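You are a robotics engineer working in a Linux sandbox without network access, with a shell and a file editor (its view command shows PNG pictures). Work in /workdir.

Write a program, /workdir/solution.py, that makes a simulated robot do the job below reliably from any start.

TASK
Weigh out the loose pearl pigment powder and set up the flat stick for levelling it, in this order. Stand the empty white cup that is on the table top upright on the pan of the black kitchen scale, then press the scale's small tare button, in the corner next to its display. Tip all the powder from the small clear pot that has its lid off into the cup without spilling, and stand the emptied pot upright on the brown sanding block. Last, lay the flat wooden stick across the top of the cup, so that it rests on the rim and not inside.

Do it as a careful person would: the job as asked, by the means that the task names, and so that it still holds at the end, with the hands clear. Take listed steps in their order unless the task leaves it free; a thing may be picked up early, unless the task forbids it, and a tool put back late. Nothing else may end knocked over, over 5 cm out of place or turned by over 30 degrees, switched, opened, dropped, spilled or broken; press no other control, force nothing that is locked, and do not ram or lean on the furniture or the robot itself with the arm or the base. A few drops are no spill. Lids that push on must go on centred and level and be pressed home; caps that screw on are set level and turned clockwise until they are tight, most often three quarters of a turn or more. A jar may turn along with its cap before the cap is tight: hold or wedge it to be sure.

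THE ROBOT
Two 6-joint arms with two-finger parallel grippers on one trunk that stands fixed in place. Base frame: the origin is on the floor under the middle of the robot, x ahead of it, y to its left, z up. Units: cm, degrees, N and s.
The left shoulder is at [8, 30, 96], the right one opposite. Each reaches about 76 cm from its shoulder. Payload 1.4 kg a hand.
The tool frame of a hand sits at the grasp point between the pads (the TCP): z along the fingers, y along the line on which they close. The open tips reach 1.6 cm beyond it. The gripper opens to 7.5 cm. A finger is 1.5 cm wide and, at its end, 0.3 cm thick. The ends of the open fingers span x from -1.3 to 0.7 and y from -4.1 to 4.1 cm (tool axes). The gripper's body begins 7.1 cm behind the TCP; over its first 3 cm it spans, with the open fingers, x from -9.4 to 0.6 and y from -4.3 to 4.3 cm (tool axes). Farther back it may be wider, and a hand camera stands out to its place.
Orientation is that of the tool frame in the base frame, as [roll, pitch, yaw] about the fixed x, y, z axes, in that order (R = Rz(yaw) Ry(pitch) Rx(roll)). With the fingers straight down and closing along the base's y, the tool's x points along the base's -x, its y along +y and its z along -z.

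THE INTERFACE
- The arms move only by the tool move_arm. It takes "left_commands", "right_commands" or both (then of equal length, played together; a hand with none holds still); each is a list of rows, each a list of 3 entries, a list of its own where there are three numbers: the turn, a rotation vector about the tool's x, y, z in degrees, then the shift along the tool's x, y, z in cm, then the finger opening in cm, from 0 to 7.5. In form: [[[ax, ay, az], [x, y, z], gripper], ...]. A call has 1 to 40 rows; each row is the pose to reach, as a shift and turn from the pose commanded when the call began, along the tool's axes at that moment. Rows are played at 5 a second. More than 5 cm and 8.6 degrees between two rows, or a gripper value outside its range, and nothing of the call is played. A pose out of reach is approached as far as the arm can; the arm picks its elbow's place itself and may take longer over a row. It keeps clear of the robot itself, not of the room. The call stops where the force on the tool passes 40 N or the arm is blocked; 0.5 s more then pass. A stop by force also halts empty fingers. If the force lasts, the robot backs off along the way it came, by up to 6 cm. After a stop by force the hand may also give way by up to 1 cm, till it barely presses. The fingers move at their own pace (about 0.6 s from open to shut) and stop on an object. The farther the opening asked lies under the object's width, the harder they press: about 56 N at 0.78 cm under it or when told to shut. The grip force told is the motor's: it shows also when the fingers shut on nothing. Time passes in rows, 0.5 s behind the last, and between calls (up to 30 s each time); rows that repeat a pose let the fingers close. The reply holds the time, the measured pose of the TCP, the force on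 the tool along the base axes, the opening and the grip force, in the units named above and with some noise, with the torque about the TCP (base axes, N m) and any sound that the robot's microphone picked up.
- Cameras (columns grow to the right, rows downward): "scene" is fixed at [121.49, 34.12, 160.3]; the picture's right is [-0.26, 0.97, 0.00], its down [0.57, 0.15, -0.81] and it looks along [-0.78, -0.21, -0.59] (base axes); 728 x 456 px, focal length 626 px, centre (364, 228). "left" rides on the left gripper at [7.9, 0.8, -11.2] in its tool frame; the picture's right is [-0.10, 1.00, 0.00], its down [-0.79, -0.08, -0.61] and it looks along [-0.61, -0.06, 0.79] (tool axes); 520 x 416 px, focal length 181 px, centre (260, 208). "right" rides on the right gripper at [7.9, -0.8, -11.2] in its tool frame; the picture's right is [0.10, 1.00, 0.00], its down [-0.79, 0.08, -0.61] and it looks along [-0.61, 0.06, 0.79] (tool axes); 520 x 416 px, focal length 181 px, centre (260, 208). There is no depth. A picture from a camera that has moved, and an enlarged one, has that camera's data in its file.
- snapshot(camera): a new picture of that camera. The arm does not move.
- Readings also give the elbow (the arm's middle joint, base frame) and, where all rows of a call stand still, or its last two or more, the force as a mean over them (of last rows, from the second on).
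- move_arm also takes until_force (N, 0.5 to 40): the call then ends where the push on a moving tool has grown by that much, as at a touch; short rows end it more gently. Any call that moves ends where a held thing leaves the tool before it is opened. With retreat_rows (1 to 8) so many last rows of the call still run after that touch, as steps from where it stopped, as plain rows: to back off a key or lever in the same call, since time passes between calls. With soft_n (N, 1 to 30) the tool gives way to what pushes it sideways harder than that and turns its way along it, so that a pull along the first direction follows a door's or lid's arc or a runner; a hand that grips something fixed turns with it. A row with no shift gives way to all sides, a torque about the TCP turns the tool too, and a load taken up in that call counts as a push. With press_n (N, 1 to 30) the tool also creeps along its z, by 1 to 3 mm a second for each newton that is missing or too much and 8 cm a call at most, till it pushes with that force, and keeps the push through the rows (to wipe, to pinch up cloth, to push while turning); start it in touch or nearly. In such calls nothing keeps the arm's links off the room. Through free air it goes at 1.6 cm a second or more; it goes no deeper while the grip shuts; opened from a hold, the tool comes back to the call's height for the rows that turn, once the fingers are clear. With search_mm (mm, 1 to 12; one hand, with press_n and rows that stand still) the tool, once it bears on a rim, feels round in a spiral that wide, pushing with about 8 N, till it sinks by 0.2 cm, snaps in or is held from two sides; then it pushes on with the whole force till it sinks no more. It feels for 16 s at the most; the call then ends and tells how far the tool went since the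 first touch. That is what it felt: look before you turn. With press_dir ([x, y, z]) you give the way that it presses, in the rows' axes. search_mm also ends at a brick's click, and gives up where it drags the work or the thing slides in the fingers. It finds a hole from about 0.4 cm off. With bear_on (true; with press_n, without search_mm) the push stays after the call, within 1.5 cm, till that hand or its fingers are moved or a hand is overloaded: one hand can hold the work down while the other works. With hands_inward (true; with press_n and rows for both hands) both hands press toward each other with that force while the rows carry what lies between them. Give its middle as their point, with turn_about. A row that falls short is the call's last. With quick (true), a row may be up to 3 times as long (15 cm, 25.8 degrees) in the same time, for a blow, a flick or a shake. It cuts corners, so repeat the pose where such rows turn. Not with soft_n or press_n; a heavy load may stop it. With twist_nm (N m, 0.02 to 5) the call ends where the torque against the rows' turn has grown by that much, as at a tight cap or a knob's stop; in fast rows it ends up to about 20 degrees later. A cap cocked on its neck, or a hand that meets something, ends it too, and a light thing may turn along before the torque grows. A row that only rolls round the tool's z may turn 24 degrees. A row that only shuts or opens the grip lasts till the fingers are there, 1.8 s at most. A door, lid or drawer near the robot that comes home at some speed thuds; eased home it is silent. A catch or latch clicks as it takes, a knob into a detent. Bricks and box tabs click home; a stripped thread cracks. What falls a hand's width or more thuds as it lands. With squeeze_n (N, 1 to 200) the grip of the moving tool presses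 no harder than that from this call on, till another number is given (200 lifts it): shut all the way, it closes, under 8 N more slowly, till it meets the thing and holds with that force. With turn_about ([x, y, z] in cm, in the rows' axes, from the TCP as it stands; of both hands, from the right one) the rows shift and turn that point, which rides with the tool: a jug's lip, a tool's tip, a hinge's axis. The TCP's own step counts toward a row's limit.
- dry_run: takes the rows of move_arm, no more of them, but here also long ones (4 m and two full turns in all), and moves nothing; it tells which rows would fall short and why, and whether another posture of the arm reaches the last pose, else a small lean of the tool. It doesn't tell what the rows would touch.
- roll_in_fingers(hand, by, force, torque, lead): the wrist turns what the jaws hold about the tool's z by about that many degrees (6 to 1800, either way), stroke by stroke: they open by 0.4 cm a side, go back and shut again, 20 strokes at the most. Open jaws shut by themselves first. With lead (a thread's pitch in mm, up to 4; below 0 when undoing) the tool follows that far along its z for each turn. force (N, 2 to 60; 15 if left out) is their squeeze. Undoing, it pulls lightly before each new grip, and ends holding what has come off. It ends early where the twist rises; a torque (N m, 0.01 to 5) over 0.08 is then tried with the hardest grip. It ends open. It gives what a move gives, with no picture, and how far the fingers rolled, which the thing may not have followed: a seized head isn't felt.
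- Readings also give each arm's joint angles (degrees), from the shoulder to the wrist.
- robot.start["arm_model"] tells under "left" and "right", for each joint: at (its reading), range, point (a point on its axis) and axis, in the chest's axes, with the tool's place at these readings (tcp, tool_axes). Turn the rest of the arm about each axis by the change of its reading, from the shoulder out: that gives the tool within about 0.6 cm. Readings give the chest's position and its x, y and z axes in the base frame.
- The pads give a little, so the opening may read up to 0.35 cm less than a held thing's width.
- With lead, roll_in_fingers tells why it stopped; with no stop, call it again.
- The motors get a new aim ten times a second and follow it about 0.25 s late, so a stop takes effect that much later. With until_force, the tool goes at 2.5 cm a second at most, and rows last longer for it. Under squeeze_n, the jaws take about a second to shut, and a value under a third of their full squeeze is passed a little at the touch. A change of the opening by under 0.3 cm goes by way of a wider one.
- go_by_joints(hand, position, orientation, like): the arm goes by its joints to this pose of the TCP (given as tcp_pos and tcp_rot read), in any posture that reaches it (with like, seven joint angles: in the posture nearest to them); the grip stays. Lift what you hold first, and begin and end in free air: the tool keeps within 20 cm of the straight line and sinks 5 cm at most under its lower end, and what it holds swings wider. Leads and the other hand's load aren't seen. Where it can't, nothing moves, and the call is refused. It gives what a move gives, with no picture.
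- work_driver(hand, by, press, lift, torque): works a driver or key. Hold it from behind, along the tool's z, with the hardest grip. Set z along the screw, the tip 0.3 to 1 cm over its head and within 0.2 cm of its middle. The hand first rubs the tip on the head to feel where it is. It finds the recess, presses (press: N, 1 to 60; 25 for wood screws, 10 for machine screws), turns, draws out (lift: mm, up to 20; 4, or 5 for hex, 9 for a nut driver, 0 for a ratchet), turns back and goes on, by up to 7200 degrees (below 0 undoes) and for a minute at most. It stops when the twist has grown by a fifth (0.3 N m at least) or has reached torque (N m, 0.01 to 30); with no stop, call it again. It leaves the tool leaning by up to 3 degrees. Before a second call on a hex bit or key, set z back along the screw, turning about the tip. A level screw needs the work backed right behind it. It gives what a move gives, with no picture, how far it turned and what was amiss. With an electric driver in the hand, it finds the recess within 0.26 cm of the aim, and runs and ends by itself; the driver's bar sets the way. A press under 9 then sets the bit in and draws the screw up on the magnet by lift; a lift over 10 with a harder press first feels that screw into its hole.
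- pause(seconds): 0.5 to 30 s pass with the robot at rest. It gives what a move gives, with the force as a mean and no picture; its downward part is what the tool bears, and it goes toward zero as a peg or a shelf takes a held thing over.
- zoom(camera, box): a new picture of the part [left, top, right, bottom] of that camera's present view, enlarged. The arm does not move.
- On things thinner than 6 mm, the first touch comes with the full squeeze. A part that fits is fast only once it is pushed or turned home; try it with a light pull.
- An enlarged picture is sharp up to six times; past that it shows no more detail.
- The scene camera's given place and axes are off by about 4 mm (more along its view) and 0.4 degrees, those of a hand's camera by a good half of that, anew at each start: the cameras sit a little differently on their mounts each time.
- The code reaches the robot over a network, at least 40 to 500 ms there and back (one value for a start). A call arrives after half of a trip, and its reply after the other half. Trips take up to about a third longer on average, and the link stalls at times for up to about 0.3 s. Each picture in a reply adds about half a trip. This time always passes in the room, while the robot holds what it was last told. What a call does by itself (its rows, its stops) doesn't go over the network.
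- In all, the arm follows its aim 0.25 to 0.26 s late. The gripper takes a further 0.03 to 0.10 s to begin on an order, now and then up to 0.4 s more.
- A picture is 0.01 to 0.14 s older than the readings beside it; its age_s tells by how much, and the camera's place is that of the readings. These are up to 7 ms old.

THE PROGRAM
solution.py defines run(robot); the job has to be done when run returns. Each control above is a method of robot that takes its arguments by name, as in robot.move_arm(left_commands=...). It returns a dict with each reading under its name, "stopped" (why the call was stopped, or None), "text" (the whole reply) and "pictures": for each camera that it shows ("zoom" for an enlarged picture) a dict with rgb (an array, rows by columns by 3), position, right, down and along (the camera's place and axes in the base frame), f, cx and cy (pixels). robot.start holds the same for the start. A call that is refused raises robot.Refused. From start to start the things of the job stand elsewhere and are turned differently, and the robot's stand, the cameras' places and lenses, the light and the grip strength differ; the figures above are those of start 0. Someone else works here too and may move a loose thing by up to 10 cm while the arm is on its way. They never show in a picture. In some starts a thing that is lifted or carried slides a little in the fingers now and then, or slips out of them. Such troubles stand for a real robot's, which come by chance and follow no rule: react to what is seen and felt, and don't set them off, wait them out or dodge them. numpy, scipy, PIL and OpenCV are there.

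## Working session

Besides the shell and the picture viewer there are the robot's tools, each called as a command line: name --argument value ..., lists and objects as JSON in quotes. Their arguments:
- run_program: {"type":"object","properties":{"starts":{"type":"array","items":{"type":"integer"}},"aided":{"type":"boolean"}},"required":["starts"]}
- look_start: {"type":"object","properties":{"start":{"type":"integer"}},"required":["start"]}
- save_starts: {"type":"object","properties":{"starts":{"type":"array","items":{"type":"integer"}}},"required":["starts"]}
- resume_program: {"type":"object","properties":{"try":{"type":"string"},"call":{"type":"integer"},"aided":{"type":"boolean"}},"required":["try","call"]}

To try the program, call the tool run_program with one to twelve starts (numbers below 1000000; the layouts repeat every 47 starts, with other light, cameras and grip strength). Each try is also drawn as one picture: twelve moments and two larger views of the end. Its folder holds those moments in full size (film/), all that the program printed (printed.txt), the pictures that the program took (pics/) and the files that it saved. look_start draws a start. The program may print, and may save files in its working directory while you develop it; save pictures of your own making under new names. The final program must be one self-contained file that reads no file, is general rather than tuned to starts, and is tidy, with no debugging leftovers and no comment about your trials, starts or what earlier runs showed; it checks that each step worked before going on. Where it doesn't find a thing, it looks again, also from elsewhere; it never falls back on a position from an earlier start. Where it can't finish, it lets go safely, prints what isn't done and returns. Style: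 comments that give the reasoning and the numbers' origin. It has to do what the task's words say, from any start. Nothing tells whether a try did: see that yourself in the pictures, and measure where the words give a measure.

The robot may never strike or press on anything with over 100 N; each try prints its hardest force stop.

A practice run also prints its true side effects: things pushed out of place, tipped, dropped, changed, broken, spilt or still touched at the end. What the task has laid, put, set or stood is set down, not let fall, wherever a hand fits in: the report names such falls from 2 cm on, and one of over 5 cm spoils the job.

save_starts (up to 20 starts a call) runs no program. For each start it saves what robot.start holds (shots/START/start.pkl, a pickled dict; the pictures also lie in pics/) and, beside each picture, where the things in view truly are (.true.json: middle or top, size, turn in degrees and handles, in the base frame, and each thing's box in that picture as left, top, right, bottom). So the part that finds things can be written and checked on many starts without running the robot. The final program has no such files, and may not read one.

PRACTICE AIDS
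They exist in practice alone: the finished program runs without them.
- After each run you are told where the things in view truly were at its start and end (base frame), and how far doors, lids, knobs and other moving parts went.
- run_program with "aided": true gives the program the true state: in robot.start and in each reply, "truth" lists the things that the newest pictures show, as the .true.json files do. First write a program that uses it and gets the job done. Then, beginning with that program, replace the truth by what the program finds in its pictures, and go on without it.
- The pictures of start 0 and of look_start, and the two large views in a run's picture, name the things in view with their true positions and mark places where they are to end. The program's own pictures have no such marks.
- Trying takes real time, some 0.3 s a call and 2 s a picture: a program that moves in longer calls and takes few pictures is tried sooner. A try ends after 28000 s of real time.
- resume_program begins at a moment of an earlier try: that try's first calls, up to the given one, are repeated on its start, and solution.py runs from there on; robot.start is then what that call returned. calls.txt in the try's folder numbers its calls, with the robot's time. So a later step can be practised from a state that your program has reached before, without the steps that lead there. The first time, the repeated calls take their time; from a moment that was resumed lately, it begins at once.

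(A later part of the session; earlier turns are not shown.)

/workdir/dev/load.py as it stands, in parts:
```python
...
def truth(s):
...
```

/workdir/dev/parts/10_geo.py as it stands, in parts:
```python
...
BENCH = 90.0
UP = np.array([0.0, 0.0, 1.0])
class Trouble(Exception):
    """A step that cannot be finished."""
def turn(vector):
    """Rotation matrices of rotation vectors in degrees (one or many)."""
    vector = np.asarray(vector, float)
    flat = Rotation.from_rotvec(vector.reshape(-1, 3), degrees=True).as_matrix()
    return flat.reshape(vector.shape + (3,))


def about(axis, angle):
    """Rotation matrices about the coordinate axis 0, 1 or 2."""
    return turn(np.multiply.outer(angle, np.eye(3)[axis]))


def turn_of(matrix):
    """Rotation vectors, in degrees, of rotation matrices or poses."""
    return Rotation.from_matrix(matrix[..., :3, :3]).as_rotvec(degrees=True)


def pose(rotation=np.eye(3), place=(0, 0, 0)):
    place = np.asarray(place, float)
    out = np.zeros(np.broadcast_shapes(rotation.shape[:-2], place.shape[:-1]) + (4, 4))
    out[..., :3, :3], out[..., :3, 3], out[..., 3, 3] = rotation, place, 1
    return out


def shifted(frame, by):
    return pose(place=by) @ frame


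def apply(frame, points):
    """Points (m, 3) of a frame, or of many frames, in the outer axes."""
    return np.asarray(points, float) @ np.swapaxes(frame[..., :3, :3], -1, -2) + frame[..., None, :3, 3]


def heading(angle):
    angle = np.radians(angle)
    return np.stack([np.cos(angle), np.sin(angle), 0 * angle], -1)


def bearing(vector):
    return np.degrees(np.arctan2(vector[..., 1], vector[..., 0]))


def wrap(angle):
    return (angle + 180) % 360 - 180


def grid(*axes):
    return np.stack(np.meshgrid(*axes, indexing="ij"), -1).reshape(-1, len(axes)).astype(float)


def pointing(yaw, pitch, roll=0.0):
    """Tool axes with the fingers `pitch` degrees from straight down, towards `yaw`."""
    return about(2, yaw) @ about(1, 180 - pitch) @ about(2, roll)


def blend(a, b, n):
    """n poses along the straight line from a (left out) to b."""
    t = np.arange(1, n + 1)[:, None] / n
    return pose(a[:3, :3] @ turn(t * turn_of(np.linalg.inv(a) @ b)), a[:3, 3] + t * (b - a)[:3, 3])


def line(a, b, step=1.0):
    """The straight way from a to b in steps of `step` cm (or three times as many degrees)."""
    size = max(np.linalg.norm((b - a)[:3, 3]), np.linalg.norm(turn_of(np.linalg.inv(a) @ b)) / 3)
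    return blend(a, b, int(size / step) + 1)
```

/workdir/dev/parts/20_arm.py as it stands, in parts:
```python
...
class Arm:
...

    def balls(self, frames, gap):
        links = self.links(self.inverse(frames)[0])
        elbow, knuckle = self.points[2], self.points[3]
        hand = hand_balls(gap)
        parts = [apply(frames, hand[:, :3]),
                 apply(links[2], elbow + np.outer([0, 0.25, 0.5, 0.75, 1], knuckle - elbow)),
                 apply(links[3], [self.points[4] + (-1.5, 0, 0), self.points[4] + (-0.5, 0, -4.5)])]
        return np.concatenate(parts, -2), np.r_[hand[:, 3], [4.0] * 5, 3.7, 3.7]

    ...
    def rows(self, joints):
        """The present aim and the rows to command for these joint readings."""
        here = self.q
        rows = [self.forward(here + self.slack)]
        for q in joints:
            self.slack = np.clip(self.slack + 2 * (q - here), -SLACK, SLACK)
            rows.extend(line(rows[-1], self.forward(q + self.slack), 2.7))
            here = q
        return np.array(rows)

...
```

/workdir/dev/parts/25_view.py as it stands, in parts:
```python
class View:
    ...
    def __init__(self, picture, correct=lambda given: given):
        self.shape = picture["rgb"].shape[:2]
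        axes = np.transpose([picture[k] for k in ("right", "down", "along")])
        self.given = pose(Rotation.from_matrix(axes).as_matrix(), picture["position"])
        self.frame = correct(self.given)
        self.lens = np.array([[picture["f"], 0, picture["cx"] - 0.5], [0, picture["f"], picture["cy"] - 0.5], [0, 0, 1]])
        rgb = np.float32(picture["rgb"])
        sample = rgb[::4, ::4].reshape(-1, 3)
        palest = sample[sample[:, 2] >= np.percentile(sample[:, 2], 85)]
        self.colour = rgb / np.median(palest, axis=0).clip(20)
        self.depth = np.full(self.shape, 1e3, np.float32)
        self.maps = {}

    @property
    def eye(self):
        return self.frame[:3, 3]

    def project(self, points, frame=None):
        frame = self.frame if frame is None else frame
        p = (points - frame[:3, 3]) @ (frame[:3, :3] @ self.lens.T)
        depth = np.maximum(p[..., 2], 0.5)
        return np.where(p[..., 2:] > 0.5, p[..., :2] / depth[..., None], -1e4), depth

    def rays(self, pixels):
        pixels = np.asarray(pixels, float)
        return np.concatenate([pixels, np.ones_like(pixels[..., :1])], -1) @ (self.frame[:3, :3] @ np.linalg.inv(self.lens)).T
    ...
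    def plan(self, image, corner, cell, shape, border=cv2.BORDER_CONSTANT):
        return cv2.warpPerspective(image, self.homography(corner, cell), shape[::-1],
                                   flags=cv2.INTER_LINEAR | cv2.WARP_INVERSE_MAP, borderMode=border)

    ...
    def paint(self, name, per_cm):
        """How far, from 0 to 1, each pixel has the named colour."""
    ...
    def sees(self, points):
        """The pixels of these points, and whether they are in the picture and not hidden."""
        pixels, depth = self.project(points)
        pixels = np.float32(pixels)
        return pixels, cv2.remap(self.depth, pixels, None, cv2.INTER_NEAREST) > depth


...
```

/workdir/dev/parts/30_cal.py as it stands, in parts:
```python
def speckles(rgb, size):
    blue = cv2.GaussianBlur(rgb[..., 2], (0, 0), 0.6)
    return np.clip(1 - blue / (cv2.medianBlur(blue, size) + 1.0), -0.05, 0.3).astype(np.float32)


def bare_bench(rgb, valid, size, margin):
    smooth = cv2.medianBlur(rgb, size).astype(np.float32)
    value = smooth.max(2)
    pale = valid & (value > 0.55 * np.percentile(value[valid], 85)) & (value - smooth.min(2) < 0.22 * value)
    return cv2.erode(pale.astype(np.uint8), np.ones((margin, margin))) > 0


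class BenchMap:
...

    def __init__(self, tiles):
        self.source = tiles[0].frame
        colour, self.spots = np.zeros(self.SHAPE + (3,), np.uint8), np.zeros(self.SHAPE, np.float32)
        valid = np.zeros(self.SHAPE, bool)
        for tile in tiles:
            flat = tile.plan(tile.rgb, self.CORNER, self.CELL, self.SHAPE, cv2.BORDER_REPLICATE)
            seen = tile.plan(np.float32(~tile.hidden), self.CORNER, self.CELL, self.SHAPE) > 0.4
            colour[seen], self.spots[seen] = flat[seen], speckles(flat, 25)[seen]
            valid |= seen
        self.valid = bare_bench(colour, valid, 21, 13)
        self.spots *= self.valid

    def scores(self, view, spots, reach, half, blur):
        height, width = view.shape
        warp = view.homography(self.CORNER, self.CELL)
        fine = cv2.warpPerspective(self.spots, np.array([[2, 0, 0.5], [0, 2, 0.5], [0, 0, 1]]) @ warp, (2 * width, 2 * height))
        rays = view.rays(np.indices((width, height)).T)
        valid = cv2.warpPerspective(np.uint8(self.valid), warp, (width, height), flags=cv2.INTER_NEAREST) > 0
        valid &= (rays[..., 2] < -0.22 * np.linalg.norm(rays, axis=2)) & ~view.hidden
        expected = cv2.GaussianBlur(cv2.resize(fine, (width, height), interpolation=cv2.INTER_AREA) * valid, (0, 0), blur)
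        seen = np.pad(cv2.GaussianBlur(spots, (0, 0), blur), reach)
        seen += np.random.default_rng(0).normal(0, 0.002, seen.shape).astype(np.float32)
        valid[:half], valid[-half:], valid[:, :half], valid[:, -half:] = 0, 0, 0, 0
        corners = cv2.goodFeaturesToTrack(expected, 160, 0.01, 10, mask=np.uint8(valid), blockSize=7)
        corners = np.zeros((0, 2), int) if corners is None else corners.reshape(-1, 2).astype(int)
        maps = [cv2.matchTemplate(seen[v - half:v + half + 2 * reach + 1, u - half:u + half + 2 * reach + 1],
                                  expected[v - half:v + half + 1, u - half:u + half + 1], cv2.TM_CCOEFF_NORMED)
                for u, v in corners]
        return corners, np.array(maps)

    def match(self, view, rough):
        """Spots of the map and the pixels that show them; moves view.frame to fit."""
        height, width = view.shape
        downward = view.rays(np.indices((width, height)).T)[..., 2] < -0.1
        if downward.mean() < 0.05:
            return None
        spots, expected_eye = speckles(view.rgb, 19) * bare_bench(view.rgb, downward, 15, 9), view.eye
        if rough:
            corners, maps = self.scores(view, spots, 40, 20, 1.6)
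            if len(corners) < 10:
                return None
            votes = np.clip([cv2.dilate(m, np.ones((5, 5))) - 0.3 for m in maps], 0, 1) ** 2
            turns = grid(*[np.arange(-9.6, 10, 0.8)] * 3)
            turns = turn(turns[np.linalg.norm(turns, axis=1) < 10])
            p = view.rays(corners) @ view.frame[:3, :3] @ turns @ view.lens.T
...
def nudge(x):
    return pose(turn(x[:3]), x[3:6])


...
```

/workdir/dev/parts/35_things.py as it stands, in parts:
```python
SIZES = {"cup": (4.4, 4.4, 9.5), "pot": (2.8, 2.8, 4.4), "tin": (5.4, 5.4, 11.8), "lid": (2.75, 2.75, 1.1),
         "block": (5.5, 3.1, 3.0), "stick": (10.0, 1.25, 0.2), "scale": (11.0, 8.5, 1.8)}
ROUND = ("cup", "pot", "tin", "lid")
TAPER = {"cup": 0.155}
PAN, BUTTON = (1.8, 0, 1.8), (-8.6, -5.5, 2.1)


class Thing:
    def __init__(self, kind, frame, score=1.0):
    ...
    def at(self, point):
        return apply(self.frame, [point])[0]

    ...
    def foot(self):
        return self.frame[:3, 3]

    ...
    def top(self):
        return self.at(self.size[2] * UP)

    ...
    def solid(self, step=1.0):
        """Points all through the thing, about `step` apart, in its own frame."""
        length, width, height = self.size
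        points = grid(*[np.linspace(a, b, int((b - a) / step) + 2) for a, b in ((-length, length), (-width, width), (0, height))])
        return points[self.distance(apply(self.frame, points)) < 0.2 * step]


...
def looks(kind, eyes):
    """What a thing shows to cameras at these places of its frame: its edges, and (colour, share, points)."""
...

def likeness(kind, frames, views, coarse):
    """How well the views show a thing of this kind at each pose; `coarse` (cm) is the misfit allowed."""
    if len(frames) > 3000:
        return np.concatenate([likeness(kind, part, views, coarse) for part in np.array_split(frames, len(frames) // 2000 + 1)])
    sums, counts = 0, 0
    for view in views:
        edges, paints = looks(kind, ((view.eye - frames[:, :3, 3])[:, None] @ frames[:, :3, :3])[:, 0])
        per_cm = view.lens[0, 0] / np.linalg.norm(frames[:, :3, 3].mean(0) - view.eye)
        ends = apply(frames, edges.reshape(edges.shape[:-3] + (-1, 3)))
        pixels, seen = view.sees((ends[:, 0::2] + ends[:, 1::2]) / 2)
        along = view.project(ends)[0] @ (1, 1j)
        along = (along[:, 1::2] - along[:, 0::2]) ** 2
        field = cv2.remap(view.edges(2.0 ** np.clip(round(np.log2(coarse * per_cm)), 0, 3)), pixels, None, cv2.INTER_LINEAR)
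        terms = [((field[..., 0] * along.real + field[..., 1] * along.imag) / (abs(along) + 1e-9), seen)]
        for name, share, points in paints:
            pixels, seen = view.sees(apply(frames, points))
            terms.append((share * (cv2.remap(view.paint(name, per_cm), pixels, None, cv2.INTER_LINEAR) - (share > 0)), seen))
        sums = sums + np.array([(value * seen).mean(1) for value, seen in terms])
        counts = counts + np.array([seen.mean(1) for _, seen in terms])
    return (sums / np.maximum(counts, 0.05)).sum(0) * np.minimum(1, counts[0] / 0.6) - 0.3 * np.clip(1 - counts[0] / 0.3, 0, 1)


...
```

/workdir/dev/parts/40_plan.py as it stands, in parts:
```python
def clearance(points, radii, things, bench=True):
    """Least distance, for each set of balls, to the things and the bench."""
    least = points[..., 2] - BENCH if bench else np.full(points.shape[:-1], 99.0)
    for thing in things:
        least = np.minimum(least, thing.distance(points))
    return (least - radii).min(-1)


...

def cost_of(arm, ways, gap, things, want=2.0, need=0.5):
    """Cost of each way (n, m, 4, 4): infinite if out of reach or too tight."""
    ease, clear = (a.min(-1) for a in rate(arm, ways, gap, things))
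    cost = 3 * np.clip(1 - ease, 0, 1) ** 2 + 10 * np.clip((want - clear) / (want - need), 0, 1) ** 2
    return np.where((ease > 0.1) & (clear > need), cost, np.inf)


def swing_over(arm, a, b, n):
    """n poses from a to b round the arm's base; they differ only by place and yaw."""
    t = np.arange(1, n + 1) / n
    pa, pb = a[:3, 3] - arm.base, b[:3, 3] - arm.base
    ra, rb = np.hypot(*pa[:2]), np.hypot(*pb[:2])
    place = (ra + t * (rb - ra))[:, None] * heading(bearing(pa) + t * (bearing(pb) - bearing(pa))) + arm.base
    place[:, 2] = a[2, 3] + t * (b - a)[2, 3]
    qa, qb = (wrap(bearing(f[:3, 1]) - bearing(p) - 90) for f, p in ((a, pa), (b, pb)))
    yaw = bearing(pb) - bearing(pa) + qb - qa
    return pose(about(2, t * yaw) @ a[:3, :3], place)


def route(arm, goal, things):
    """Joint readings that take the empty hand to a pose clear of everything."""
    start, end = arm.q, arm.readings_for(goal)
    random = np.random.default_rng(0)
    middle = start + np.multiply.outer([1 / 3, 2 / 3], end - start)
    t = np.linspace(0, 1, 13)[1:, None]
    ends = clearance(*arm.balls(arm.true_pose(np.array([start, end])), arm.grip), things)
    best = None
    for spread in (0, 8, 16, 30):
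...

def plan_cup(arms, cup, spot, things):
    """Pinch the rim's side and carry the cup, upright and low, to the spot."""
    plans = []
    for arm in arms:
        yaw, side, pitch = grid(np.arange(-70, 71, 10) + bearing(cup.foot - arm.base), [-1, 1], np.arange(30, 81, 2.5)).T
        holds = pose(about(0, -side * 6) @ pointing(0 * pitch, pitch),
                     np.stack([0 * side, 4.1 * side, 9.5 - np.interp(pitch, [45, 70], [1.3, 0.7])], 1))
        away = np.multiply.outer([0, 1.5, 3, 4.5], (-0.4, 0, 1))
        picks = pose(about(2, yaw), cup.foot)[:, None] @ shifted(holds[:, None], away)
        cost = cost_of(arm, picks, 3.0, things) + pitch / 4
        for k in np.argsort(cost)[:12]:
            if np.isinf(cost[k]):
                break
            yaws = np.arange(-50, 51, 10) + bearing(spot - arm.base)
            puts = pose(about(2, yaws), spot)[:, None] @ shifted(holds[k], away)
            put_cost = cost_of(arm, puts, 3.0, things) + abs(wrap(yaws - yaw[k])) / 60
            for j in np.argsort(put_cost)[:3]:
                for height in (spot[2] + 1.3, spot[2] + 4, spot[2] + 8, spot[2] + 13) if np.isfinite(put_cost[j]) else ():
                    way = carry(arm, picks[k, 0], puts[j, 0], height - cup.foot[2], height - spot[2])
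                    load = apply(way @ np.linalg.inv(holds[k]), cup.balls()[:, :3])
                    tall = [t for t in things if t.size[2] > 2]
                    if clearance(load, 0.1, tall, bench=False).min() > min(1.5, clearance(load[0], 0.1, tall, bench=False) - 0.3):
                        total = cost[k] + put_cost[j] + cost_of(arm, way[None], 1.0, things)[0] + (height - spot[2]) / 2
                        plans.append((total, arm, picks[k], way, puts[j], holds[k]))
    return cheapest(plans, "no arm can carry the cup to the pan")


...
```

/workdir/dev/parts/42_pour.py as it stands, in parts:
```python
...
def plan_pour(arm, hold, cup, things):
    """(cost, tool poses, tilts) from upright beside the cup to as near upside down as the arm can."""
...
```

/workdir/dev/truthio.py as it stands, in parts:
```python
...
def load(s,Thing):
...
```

```bash
cd /workdir && python3 - <<'E'
import re
def sub(p,pairs):
    s=open(p).read()
    for a,b in pairs:
        assert a in s,(p,a); s=s.replace(a,b)
    open(p,'w').write(s)
sub('dev/parts/20_arm.py',[('self.slack + 2 * (q - here)','self.slack + q - here'),
('''    def balls(self, frames, gap):
''','''    def balls(self, frames, gap):
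        """Hand, wrist and forearm at these tool poses, as (centres, radii)."""
'''),
('''    @property
    def q(self):''','''    def body(self):
        """The whole arm as it stands, as balls a little larger than life."""
        centres, radii = self.balls(self.now, self.gap)
        elbow = centres[-7]
        limbs = np.concatenate([np.linspace(self.base, elbow, 10), np.linspace(elbow, centres[-3], 10)])
        return np.concatenate([centres, limbs]), np.r_[radii + 0.35, [5.0] * 20]

    @property
    def q(self):'''),
])
sub('dev/parts/25_view.py',[('''        self.depth = np.full(self.shape, 1e3, np.float32)
        self.maps = {}''','''        self.rgb = np.uint8((200 * self.colour).clip(0, 255))
        self.depth = np.full(self.shape, 1e3, np.float32)
        self.maps = {}'''),
('''    def project(self, points, frame=None):''','''    @property
    def hidden(self):
        return self.depth < 1e3

    def project(self, points, frame=None):''')])
p='dev/parts/30_cal.py'; s=open(p).read()
a=s.index('    def __init__(self, tiles):'); b=s.index('    def scores(')
s=s[:a]+'''    def __init__(self, view):
        self.source = view.frame
        flat = view.plan(view.rgb, self.CORNER, self.CELL, self.SHAPE, cv2.BORDER_REPLICATE)
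        seen = view.plan(np.float32(~view.hidden), self.CORNER, self.CELL, self.SHAPE) > 0.5
        self.valid = bare_bench(flat, seen, 21, 13)
        self.spots = speckles(flat, 25) * self.valid

'''+s[b:]
s=s.replace('bare_bench(view.rgb, downward, 15, 9)','bare_bench(view.rgb, downward & ~view.hidden, 15, 9)').replace('if downward.mean() < 0.05:','if (downward & ~view.hidden).mean() < 0.05:')
open(p,'w').write(s)

p='dev/parts/35_things.py'; s=open(p).read()
s=s.replace('''PAN, BUTTON = (1.8, 0, 1.8), (-8.6, -5.5, 2.1)
''','''PAN, BUTTON = (1.8, 0, 1.8), (-8.6, -5.5, 2.1)
RESTS_ON = {"cup": ("scale",), "pot": ("tin", "block", "scale"), "stick": ("tin", "cup", "scale", "block")}
ENOUGH = {"cup": 0.22, "pot": 0.03, "tin": 0.2, "lid": 0.25, "block": 0.25, "stick": 0.22, "scale": 0.17}
''')
a=s.index('def likeness')
s=s[:a]+'''def likeness(kind, frames, views, coarse=0.1):
    """(How well the views show such a thing at each pose, how much of it is in sight); `coarse` is the misfit allowed."""
    sums, counts = 0, 0
    for view in views:
        eyes = ((view.eye - frames[:, :3, 3])[:, None] @ frames[:, :3, :3])[:, 0]
        distance = np.linalg.norm(eyes, axis=1)
        per_cm = view.lens[0, 0] / np.median(distance)
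        edges, paints = looks(kind, eyes)
        ends = apply(frames, edges.reshape(edges.shape[:-3] + (-1, 3)))
        pixels, seen = view.sees((ends[:, 0::2] + ends[:, 1::2]) / 2)
        along = view.project(ends)[0] @ (1, 1j)
        along = (along[:, 1::2] - along[:, 0::2]) ** 2
        field = cv2.remap(view.edges(2.0 ** np.clip(round(np.log2(coarse * per_cm)), 0, 3)), pixels, None, cv2.INTER_LINEAR)
        terms = [((field[..., 0] * along.real + field[..., 1] * along.imag) / (abs(along) + 1e-9), seen)]
        for name, share, points in paints:
            pixels, seen = view.sees(apply(frames, points))
            terms.append((share * (cv2.remap(view.paint(name, per_cm), pixels, None, cv2.INTER_LINEAR) - (share > 0)), seen))
        weight = 1.0 if kind in ROUND else np.clip((eyes[:, 2] - SIZES[kind][2]) / distance / 0.15 - 1, 0, 1)
        sums = sums + weight * np.array([(value * seen).mean(1) for value, seen in terms])
        counts = counts + weight * np.array([seen.mean(1) for _, seen in terms])
    score = (sums / np.maximum(counts, 0.05)).sum(0) * np.minimum(1, counts[0] / 0.5)
    return score - 0.3 * np.clip(1 - counts[0] / 0.25, 0, 1), counts[0]


def refine(kind, frame, views, spread):
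    """The best pose near this one; `spread` is the doubt about its turn and place, in its own axes."""
    random, mean, sigma = np.random.default_rng(0), np.zeros(6), np.ones(6)
    spread = np.array(spread, float)
    reach = spread * np.r_[np.radians(SIZES[kind])[[2, 2, 0]], 1, 1, 1]
    for _ in range(9):
        trials = (mean + sigma * random.normal(size=(40 * np.count_nonzero(spread), 6))) * (spread > 0)
        frames = frame @ pose(turn((trials * spread)[:, :3]), (trials * spread)[:, 3:])
        scores = likeness(kind, frames, views, 0.5 * (sigma * reach).max())[0] - 0.003 * (trials ** 2).sum(1)
        best = trials[np.argsort(-scores)[:len(trials) // 8]]
        mean, sigma = best.mean(0), 0.25 * sigma + 0.75 * best.std(0)
    frame = frame @ nudge(mean * spread)
    return Thing(kind, frame, likeness(kind, frame[None], views)[0][0])


def search(kind, centre, radius, views, others):
    """The likeliest poses, best first, of a thing that stands within `radius` of a place."""
    step, turn_step, span = {"scale": (1.2, 8, 88), "block": (1.0, 15, 90), "stick": (0.8, 6, 90), "pot": (0.3, 0, 0)}.get(kind, (0.5, 0, 0))
    feet = grid(*[np.arange(-radius, radius + step, step)] * 2, [0])
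    feet = feet[np.linalg.norm(feet, axis=1) <= radius] + (*centre[:2], BENCH)
    feet = feet[(feet[:, 0] > 28) & (feet[:, 0] < 88)]
    for other in sorted(others, key=lambda thing: thing.top[2]):
        inside = other.distance(feet * (1, 1, 0) + (other.top[2] - 0.05) * UP)
        if other.kind in RESTS_ON.get(kind, ()):
            feet[inside < 0, 2] = other.top[2]
        elif other.kind != "stick" and kind not in RESTS_ON.get(other.kind, ()):
            feet = feet[(inside > SIZES[kind][1] - 1) | (feet[:, 2] > other.top[2])]
    frames = pose(about(2, np.arange(-span, span + 1, turn_step or 1)), feet[:, None]).reshape(-1, 4, 4)
    if not len(frames):
        return []
    scores = np.concatenate([likeness(kind, part, views, 0.35 * step)[0] for part in np.array_split(frames, len(frames) // 2000 + 1)])
    found = []
    for _ in range(6):
        best = frames[scores.argmax()]
        found.append(refine(kind, best, views, [0, 0, turn_step / 2, step / 2, step / 2, 0]))
        scores[(np.linalg.norm(frames[:, :3, 3] - best[:3, 3], axis=1) < 3 * step) & (abs(frames[:, :3, 0] @ best[:3, 0]) > 0.9)] = -9
    return sorted(found, key=lambda thing: -thing.score)
'''
open(p,'w').write(s)

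p='dev/parts/40_plan.py'; s=open(p).read()
a=s.index('def swing_over'); b=s.index('def route')
s=s[:a]+s[b:s.index('def plan_cup')]+'''class Grip:
    """Ways of holding a thing. `ways` are tool poses in its frame, from the grip back to a stand-off."""

    def __init__(self, use):
        if use == "cup":
            side, pitch = grid([-1, 1], np.arange(30, 81, 2.5)).T
            holds = pose(about(0, -side * 6) @ pointing(0 * pitch, pitch),
                         np.stack([0 * side, 4.1 * side, 9.5 - np.interp(pitch, [45, 70], [1.3, 0.7])], 1))
            away = np.multiply.outer([0, 1.5, 3, 4.5], (-0.4, 0, 1))
            self.cost, self.opening, self.squeeze, self.held = pitch / 4, 3.0, 20, (0.15, 1.2)
        elif use == "pour":
            pitch = np.array([90.0, 82, 75])
            holds = pose(pointing(0 * pitch, pitch), (-0.4, 0, 1.8))
            away = np.array([(0, 0, 0), (-2, 0, 0.5), (-4, 0, 1.5), (-6, 0, 3)])
            self.cost, self.opening, self.squeeze, self.held = 0 * pitch, 7.5, 25, (4.3, 6.0)
        elif use == "pot":
            pitch = np.arange(30, 66, 2.5)
            holds = pose(pointing(0 * pitch, pitch), (-0.5, 0, 2.3))
            away = np.multiply.outer([0, 1.5, 3, 4.5], (-0.7, 0, 1))
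            self.cost, self.opening, self.squeeze, self.held = abs(pitch - 50) / 10, 7.5, 25, (4.3, 6.0)
        else:
            yaw, roll = grid(np.arange(-90, 91, 15), [-90, 90]).T
            holds = pose(pointing(yaw, 90 + 0 * yaw, roll), (-8.3, 0, 0.3))
            away = np.array([0, -1.5, -3.5, -5.5])[:, None] * heading(yaw)[:, None] + np.multiply.outer([0, 0, 0.3, 2], UP)
            self.cost, self.opening, self.squeeze, self.held = abs(yaw) / 90, 3.0, 20, (-1, 0.6)
        self.ways = shifted(holds[:, None], away)


def plan_carry(arm, thing, hold, goal, things):
    """(cost, tool poses) that lift a held thing, swing it round the arm's base and bring it down to `goal`."""
    plans = [(np.inf, None)]
    a, b = thing.frame @ hold, goal @ hold
    for rise in (1.5, 4, 8, 13):
        level = max(thing.foot[2] + 0.5, goal[2, 3]) + rise
        tops = [shifted(a, (level - thing.foot[2]) * UP), shifted(b, (level - goal[2, 3]) * UP)]
        swings = [bearing(top[:3, 3] - arm.base) for top in tops]
        n = int(np.linalg.norm((b - a)[:3, 3]) / 1.5 + np.linalg.norm(turn_of(np.linalg.inv(a) @ b)) / 6) + 2
        unswung = [pose(about(2, -swing)) @ shifted(top, -arm.base) for top, swing in zip(tops, swings)]
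        over = pose(about(2, np.linspace(*swings, n + 1)[1:]), arm.base) @ blend(*unswung, n)
        way = np.concatenate([line(a, tops[0]), over, line(tops[1], shifted(b, 1.5 * UP))])
        cost = cost_of(arm, way[None], 2 * thing.size[1] * (thing.kind == "pot"), things)[0]
        if np.isfinite(cost):
            clear = clearance(apply(way @ np.linalg.inv(hold), thing.solid(1.5)), 0, things, bench=False)
            wanted = np.minimum(1.3, 0.4 * np.linalg.norm(way[:, None, :3, 3] - [a[:3, 3], b[:3, 3]], axis=2).min(1))
            plans.append((cost + rise / 2 + 20 * (wanted - clear).clip(0).max() if clear.min() > 0 else np.inf, way))
    return min(plans, key=lambda plan: plan[0])


def plan_put(arm, thing, way, opening, spot, things):
    """(cost, carry, tool poses from the release back) to stand a held thing upright on a spot."""
    yaws = np.arange(-180, 180, 10) + thing.yaw
    goals = pose(about(2, yaws), spot)
    puts = goals[:, None] @ way
    costs = cost_of(arm, puts, opening, things) + abs(yaws - thing.yaw) / 90
    plans = [(np.inf, None, None)]
    for k in np.argsort(costs)[:min(4, np.isfinite(costs).sum())]:
        cost, carry = plan_carry(arm, thing, way[0], goals[k], things)
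        plans.append((costs[k] + cost, carry, puts[k]))
    return min(plans, key=lambda plan: plan[0])


def plan_take(arms, thing, grip, things, then):
    """(arm, the thing's turn, way): the grip that is cheapest together with what follows, `then(arm, thing, way)`."""
    plans = []
    for arm in arms:
        if thing.kind in ROUND:
            yaws = np.arange(-70, 71, 10) + bearing(thing.foot - arm.base)
        else:
            yaws = np.array([0, 180]) + thing.yaw
        frames = pose(about(2, yaws), thing.foot)
        picks = frames[:, None, None] @ grip.ways
        costs = cost_of(arm, picks, grip.opening, things) + grip.cost
        costs += abs(wrap(bearing(picks[..., 0, :3, 2]) - bearing(thing.foot - arm.base))) / 90
        for j, way in enumerate(grip.ways):
            i = costs[:, j].argmin()
            if np.isfinite(costs[i, j]):
                turned = Thing(thing.kind, frames[i])
                plans.append((costs[i, j] + then(arm, turned, way), arm, turned, way))
    return cheapest(plans, "no arm can both take the %s and bring it where it is to go" % thing.kind)


def cheapest(plans, complaint):
    plans = [p for p in plans if np.isfinite(p[0])]
    if not plans:
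        raise Trouble(complaint)
    best = min(plans, key=lambda p: p[0])
    note("plan", best[0], best[1].side, "of", len(plans))
    return best[1:]


def plan_press(arms, button, things):
    plans = []
    for arm in arms:
        yaw, pitch = grid(np.arange(-90, 91, 10) + bearing(button - arm.base), np.arange(0, 46, 5)).T
        axes = pointing(yaw, pitch)
        tips = pose(axes, button - axes @ np.array([0.2, 0, 1.6]))
        ways = shifted(tips[:, None], np.multiply.outer([0, 1, 2.5, 4], UP))
        cost = cost_of(arm, ways, 0.0, things, want=1.7, need=1.0)
        cost = cost + abs(pitch - 10) / 10 + abs(yaw - bearing(button - arm.base)) / 60
        plans.append((cost.min(), arm, ways[cost.argmin()]))
    return cheapest(plans, "no arm can reach the tare button")
'''
s=s.replace('def cost_of(arm, ways, gap, things, want=2.0, need=0.5)','def cost_of(arm, ways, gap, things, want=2.0, need=0.4)')
open(p,'w').write(s)
E
cat >> dev/load.py <<'E'
def world(s):
    T=truth(s); st=pickle.load(open(f'/workdir/shots/{s}/start.pkl','rb'))
    class R: start=st
    return [Arm(R,x) for x in('left','right')],{n:Thing(n[:3] if n.startswith('tin') else n,pose(about(2,y),f)) for n,(f,y) in T.items()}
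E
cat > dev/study4.py <<'E'
exec(open('/workdir/dev/load.py').read())
last=[None]
def note(*a): last[0]=a
for s in [x for x in range(47) if x!=39][int(sys.argv[1])::2]:
    arms,T=world(s); out='%2d'%s; t0=time.time()
    O=lambda n:[t for k,t in T.items() if k!=n]
    def move(n,use,spot):
        g=Grip(use)
        try: arm,th,way=plan_take(arms,T[n],g,O(n),lambda a,t,w:plan_put(a,t,w,g.opening,spot,O(n))[0])
        except Trouble: return ' | %s FAIL'%use
        c,carry,put=plan_put(arm,th,way,g.opening,spot,O(n)); T[n]=Thing(n,put[0]@np.linalg.inv(way[0]))
        return ' | %s %s %.0f p%.0f y%.0f'%(use,arm.side[0],last[0][1],np.degrees(np.arccos(-way[0][2,2])),bearing(way[0][:3,2]))
    out+=move('cup','cup',T['scale'].at(PAN))
    def then(a,t,w):
        c,P,tab=plan_pour(a,w[0],T['cup'],O('pot'))
        return c+plan_carry(a,t,w[0],shifted(P[0]@np.linalg.inv(w[0]),-1.5*UP),O('pot'))[0] if np.isfinite(c) else c
    try:
        arm,th,way=plan_take(arms,T['pot'],Grip('pour'),O('pot'),then); c,P,tab=plan_pour(arm,way[0],T['cup'],O('pot'))
        out+=' | pour %s %.0f p%.0f %s'%(arm.side[0],last[0][1]+tab[-1,0]/2,np.degrees(np.arccos(-way[0][2,2])),tab[-1,[0,1,3]])
    except Trouble: out+=' | pour FAIL'
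    out+=move('pot','pot',T['block'].top)+move('stick','stick',T['cup'].top)
    print(out,'%.0fs'%(time.time()-t0),flush=True)
E
(OMP_NUM_THREADS=1 python3 dev/study4.py 0 > /tmp/a0.txt 2>&1 & OMP_NUM_THREADS=1 python3 dev/study4.py 1 > /tmp/a1.txt 2>&1; wait); sort -n /tmp/a0.txt /tmp/a1.txt
```

```text
 0 | cup l 15 p55 y4 | pour l 14 p90 [170.  30.   4.] | pot r 8 p63 y0 | stick l 2 p90 y-75 3s
 1 | cup l 20 p73 y-2 | pour r 14 p90 [170.  30.   5.] | pot r 8 p63 y0 | stick l 2 p90 y-75 2s
 2 | cup l 12 p38 y-8 | pour l 20 p90 [170. -30.   4.] | pot r 9 p63 y0 | stick l 2 p90 y-75 3s
 3 | cup l 13 p50 y5 | pour l 13 p90 [150.  45.   3.] | pot r 8 p63 y0 | stick l 2 p90 y-75 3s
 4 | cup l 16 p60 y-3 | pour l 13 p90 [150.  45.   3.] | pot r 8 p63 y0 | stick l 2 p90 y-75 3s
 5 | cup l 13 p50 y5 | pour l 13 p90 [150.  45.   3.] | pot r 8 p63 y0 | stick l 2 p90 y-75 3s
 6 | cup l 15 p58 y4 | pour l 14 p90 [170.  30.   4.] | pot r 9 p63 y0 | stick l 2 p90 y-75 3s
 7 | cup l 14 p50 y-5 | pour l 15 p90 [170.  30.   4.] | pot r 8 p63 y0 | stick l 2 p90 y-75 3s
 8 | cup l 13 p48 y5 | pour l 14 p90 [170.  30.   4.] | pot r 9 p63 y0 | stick l 2 p90 y-75 2s
 9 | cup l 16 p58 y4 | pour r 15 p90 [170.  30.   5.] | pot r 9 p63 y0 | stick l 2 p90 y-75 3s
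10 | cup l 18 p65 y-3 | pour l 13 p90 [150.  45.   3.] | pot r 8 p63 y0 | stick l 2 p90 y-75 3s
11 | cup l 10 p35 y-8 | pour l 14 p90 [170.  30.   4.] | pot r 8 p63 y0 | stick l 2 p90 y-75 3s
12 | cup l 10 p33 y-9 | pour l 14 p90 [170.  30.   4.] | pot l 9 p63 y0 | stick l 2 p90 y-75 3s
13 | cup l 16 p60 y3 | pour l 14 p90 [170.  30.   4.] | pot r 8 p63 y0 | stick l 2 p90 y-75 3s
14 | cup l 14 p50 y-5 | pour l 18 p90 [170.  60.   4.] | pot r 8 p63 y0 | stick l 2 p90 y-75 3s
15 | cup l 10 p33 y-9 | pour l 14 p90 [170.  30.   4.] | pot r 8 p63 y0 | stick l 2 p90 y-75 3s
16 | cup l 15 p58 y4 | pour r 15 p90 [170.  30.   5.] | pot r 9 p63 y0 | stick l 2 p90 y-75 3s
17 | cup l 10 p33 y-9 | pour l 14 p90 [170.  30.   4.] | pot r 9 p63 y0 | stick l 2 p90 y-75 3s
18 | cup l 15 p58 y-4 | pour l 14 p90 [170.  30.   4.] | pot r 9 p63 y0 | stick l 2 p90 y-75 3s
19 | cup l 13 p50 y5 | pour l 17 p90 [170. -45.   4.] | pot l 8 p63 y0 | stick l 2 p90 y-75 3s
20 | cup l 17 p60 y3 | pour r 15 p90 [170.  30.   4.] | pot r 8 p63 y0 | stick l 2 p90 y-75 3s
21 | cup l 16 p60 y-3 | pour l 13 p90 [150.  45.   3.] | pot r 8 p63 y0 | stick l 2 p90 y-75 3s
22 | cup l 20 p73 y2 | pour r 13 p90 [150.  45.   3.] | pot r 8 p63 y0 | stick l 2 p90 y-75 2s
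23 | cup l 20 p73 y-2 | pour l 13 p90 [150.  45.   3.] | pot r 9 p63 y0 | stick l 2 p90 y-75 2s
24 | cup r 18 p65 y-3 | pour r 15 p90 [170.  30.   5.] | pot r 9 p63 y0 | stick l 2 p90 y-75 3s
25 | cup l 16 p58 y4 | pour r 18 p90 [170.  60.   4.] | pot r 8 p63 y0 | stick l 2 p90 y-75 3s
26 | cup l 17 p63 y3 | pour l 13 p90 [150.  45.   3.] | pot r 8 p63 y0 | stick l 2 p90 y-75 2s
27 | cup l 19 p73 y2 | pour r 15 p90 [170.  30.   5.] | pot r 9 p63 y0 | stick l 2 p90 y-75 2s
28 | cup l 17 p60 y-3 | pour l 13 p90 [150.  45.   3.] | pot r 8 p63 y0 | stick l 2 p90 y-75 3s
29 | cup l 15 p55 y-4 | pour r 19 p90 [170.  60.   4.] | pot r 8 p63 y0 | stick l 2 p90 y-75 3s
30 | cup l 18 p65 y3 | pour l 13 p90 [150.  45.   3.] | pot r 9 p63 y0 | stick l 2 p90 y-75 2s
31 | cup l 15 p55 y4 | pour r 15 p90 [170.  30.   5.] | pot r 9 p63 y0 | stick l 2 p90 y-75 3s
32 | cup l 15 p58 y-4 | pour l 13 p90 [150.  45.   3.] | pot r 9 p63 y0 | stick l 2 p90 y-75 3s
33 | cup l 16 p58 y-4 | pour l 13 p90 [160.  30.   3.] | pot l 8 p63 y0 | stick l 2 p90 y-75 2s
34 | cup l 16 p58 y4 | pour l 13 p90 [150.  45.   3.] | pot r 8 p63 y0 | stick l 2 p90 y-75 3s
35 | cup l 13 p48 y5 | pour l 14 p90 [170.  30.   4.] | pot r 8 p63 y0 | stick l 2 p90 y-75 3s
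36 | cup l 15 p55 y-4 | pour l 14 p90 [170.  30.   4.] | pot r 8 p63 y0 | stick l 2 p90 y-75 3s
37 | cup l 20 p75 y2 | pour l 13 p90 [150.  45.   3.] | pot r 9 p60 y0 | stick l 2 p90 y-75 2s
38 | cup l 15 p55 y-4 | pour l 14 p90 [170.  30.   4.] | pot r 9 p63 y0 | stick l 2 p90 y-75 3s
40 | cup l 15 p48 y-5 | pour r 15 p90 [170.  30.   5.] | pot r 8 p63 y0 | stick l 2 p90 y-75 3s
41 | cup l 22 p75 y2 | pour r 13 p90 [150.  45.   3.] | pot r 9 p63 y0 | stick l 2 p90 y-75 2s
42 | cup l 19 p73 y2 | pour l 13 p90 [150.  45.   3.] | pot r 8 p63 y0 | stick l 2 p90 y-75 2s
43 | cup l 10 p33 y-9 | pour l 14 p90 [170.  30.   4.] | pot r 9 p63 y0 | stick l 2 p90 y-75 3s
44 | cup l 13 p50 y5 | pour l 18 p90 [170.  60.   4.] | pot r 8 p63 y0 | stick l 2 p90 y-75 2s
45 | cup l 16 p63 y3 | pour l 14 p90 [170.  30.   4.] | pot r 8 p63 y0 | stick l 2 p90 y-75 3s
46 | cup l 22 p75 y2 | pour r 14 p90 [170.  30.   5.] | pot r 8 p63 y0 | stick l 2 p90 y-75 2s
```

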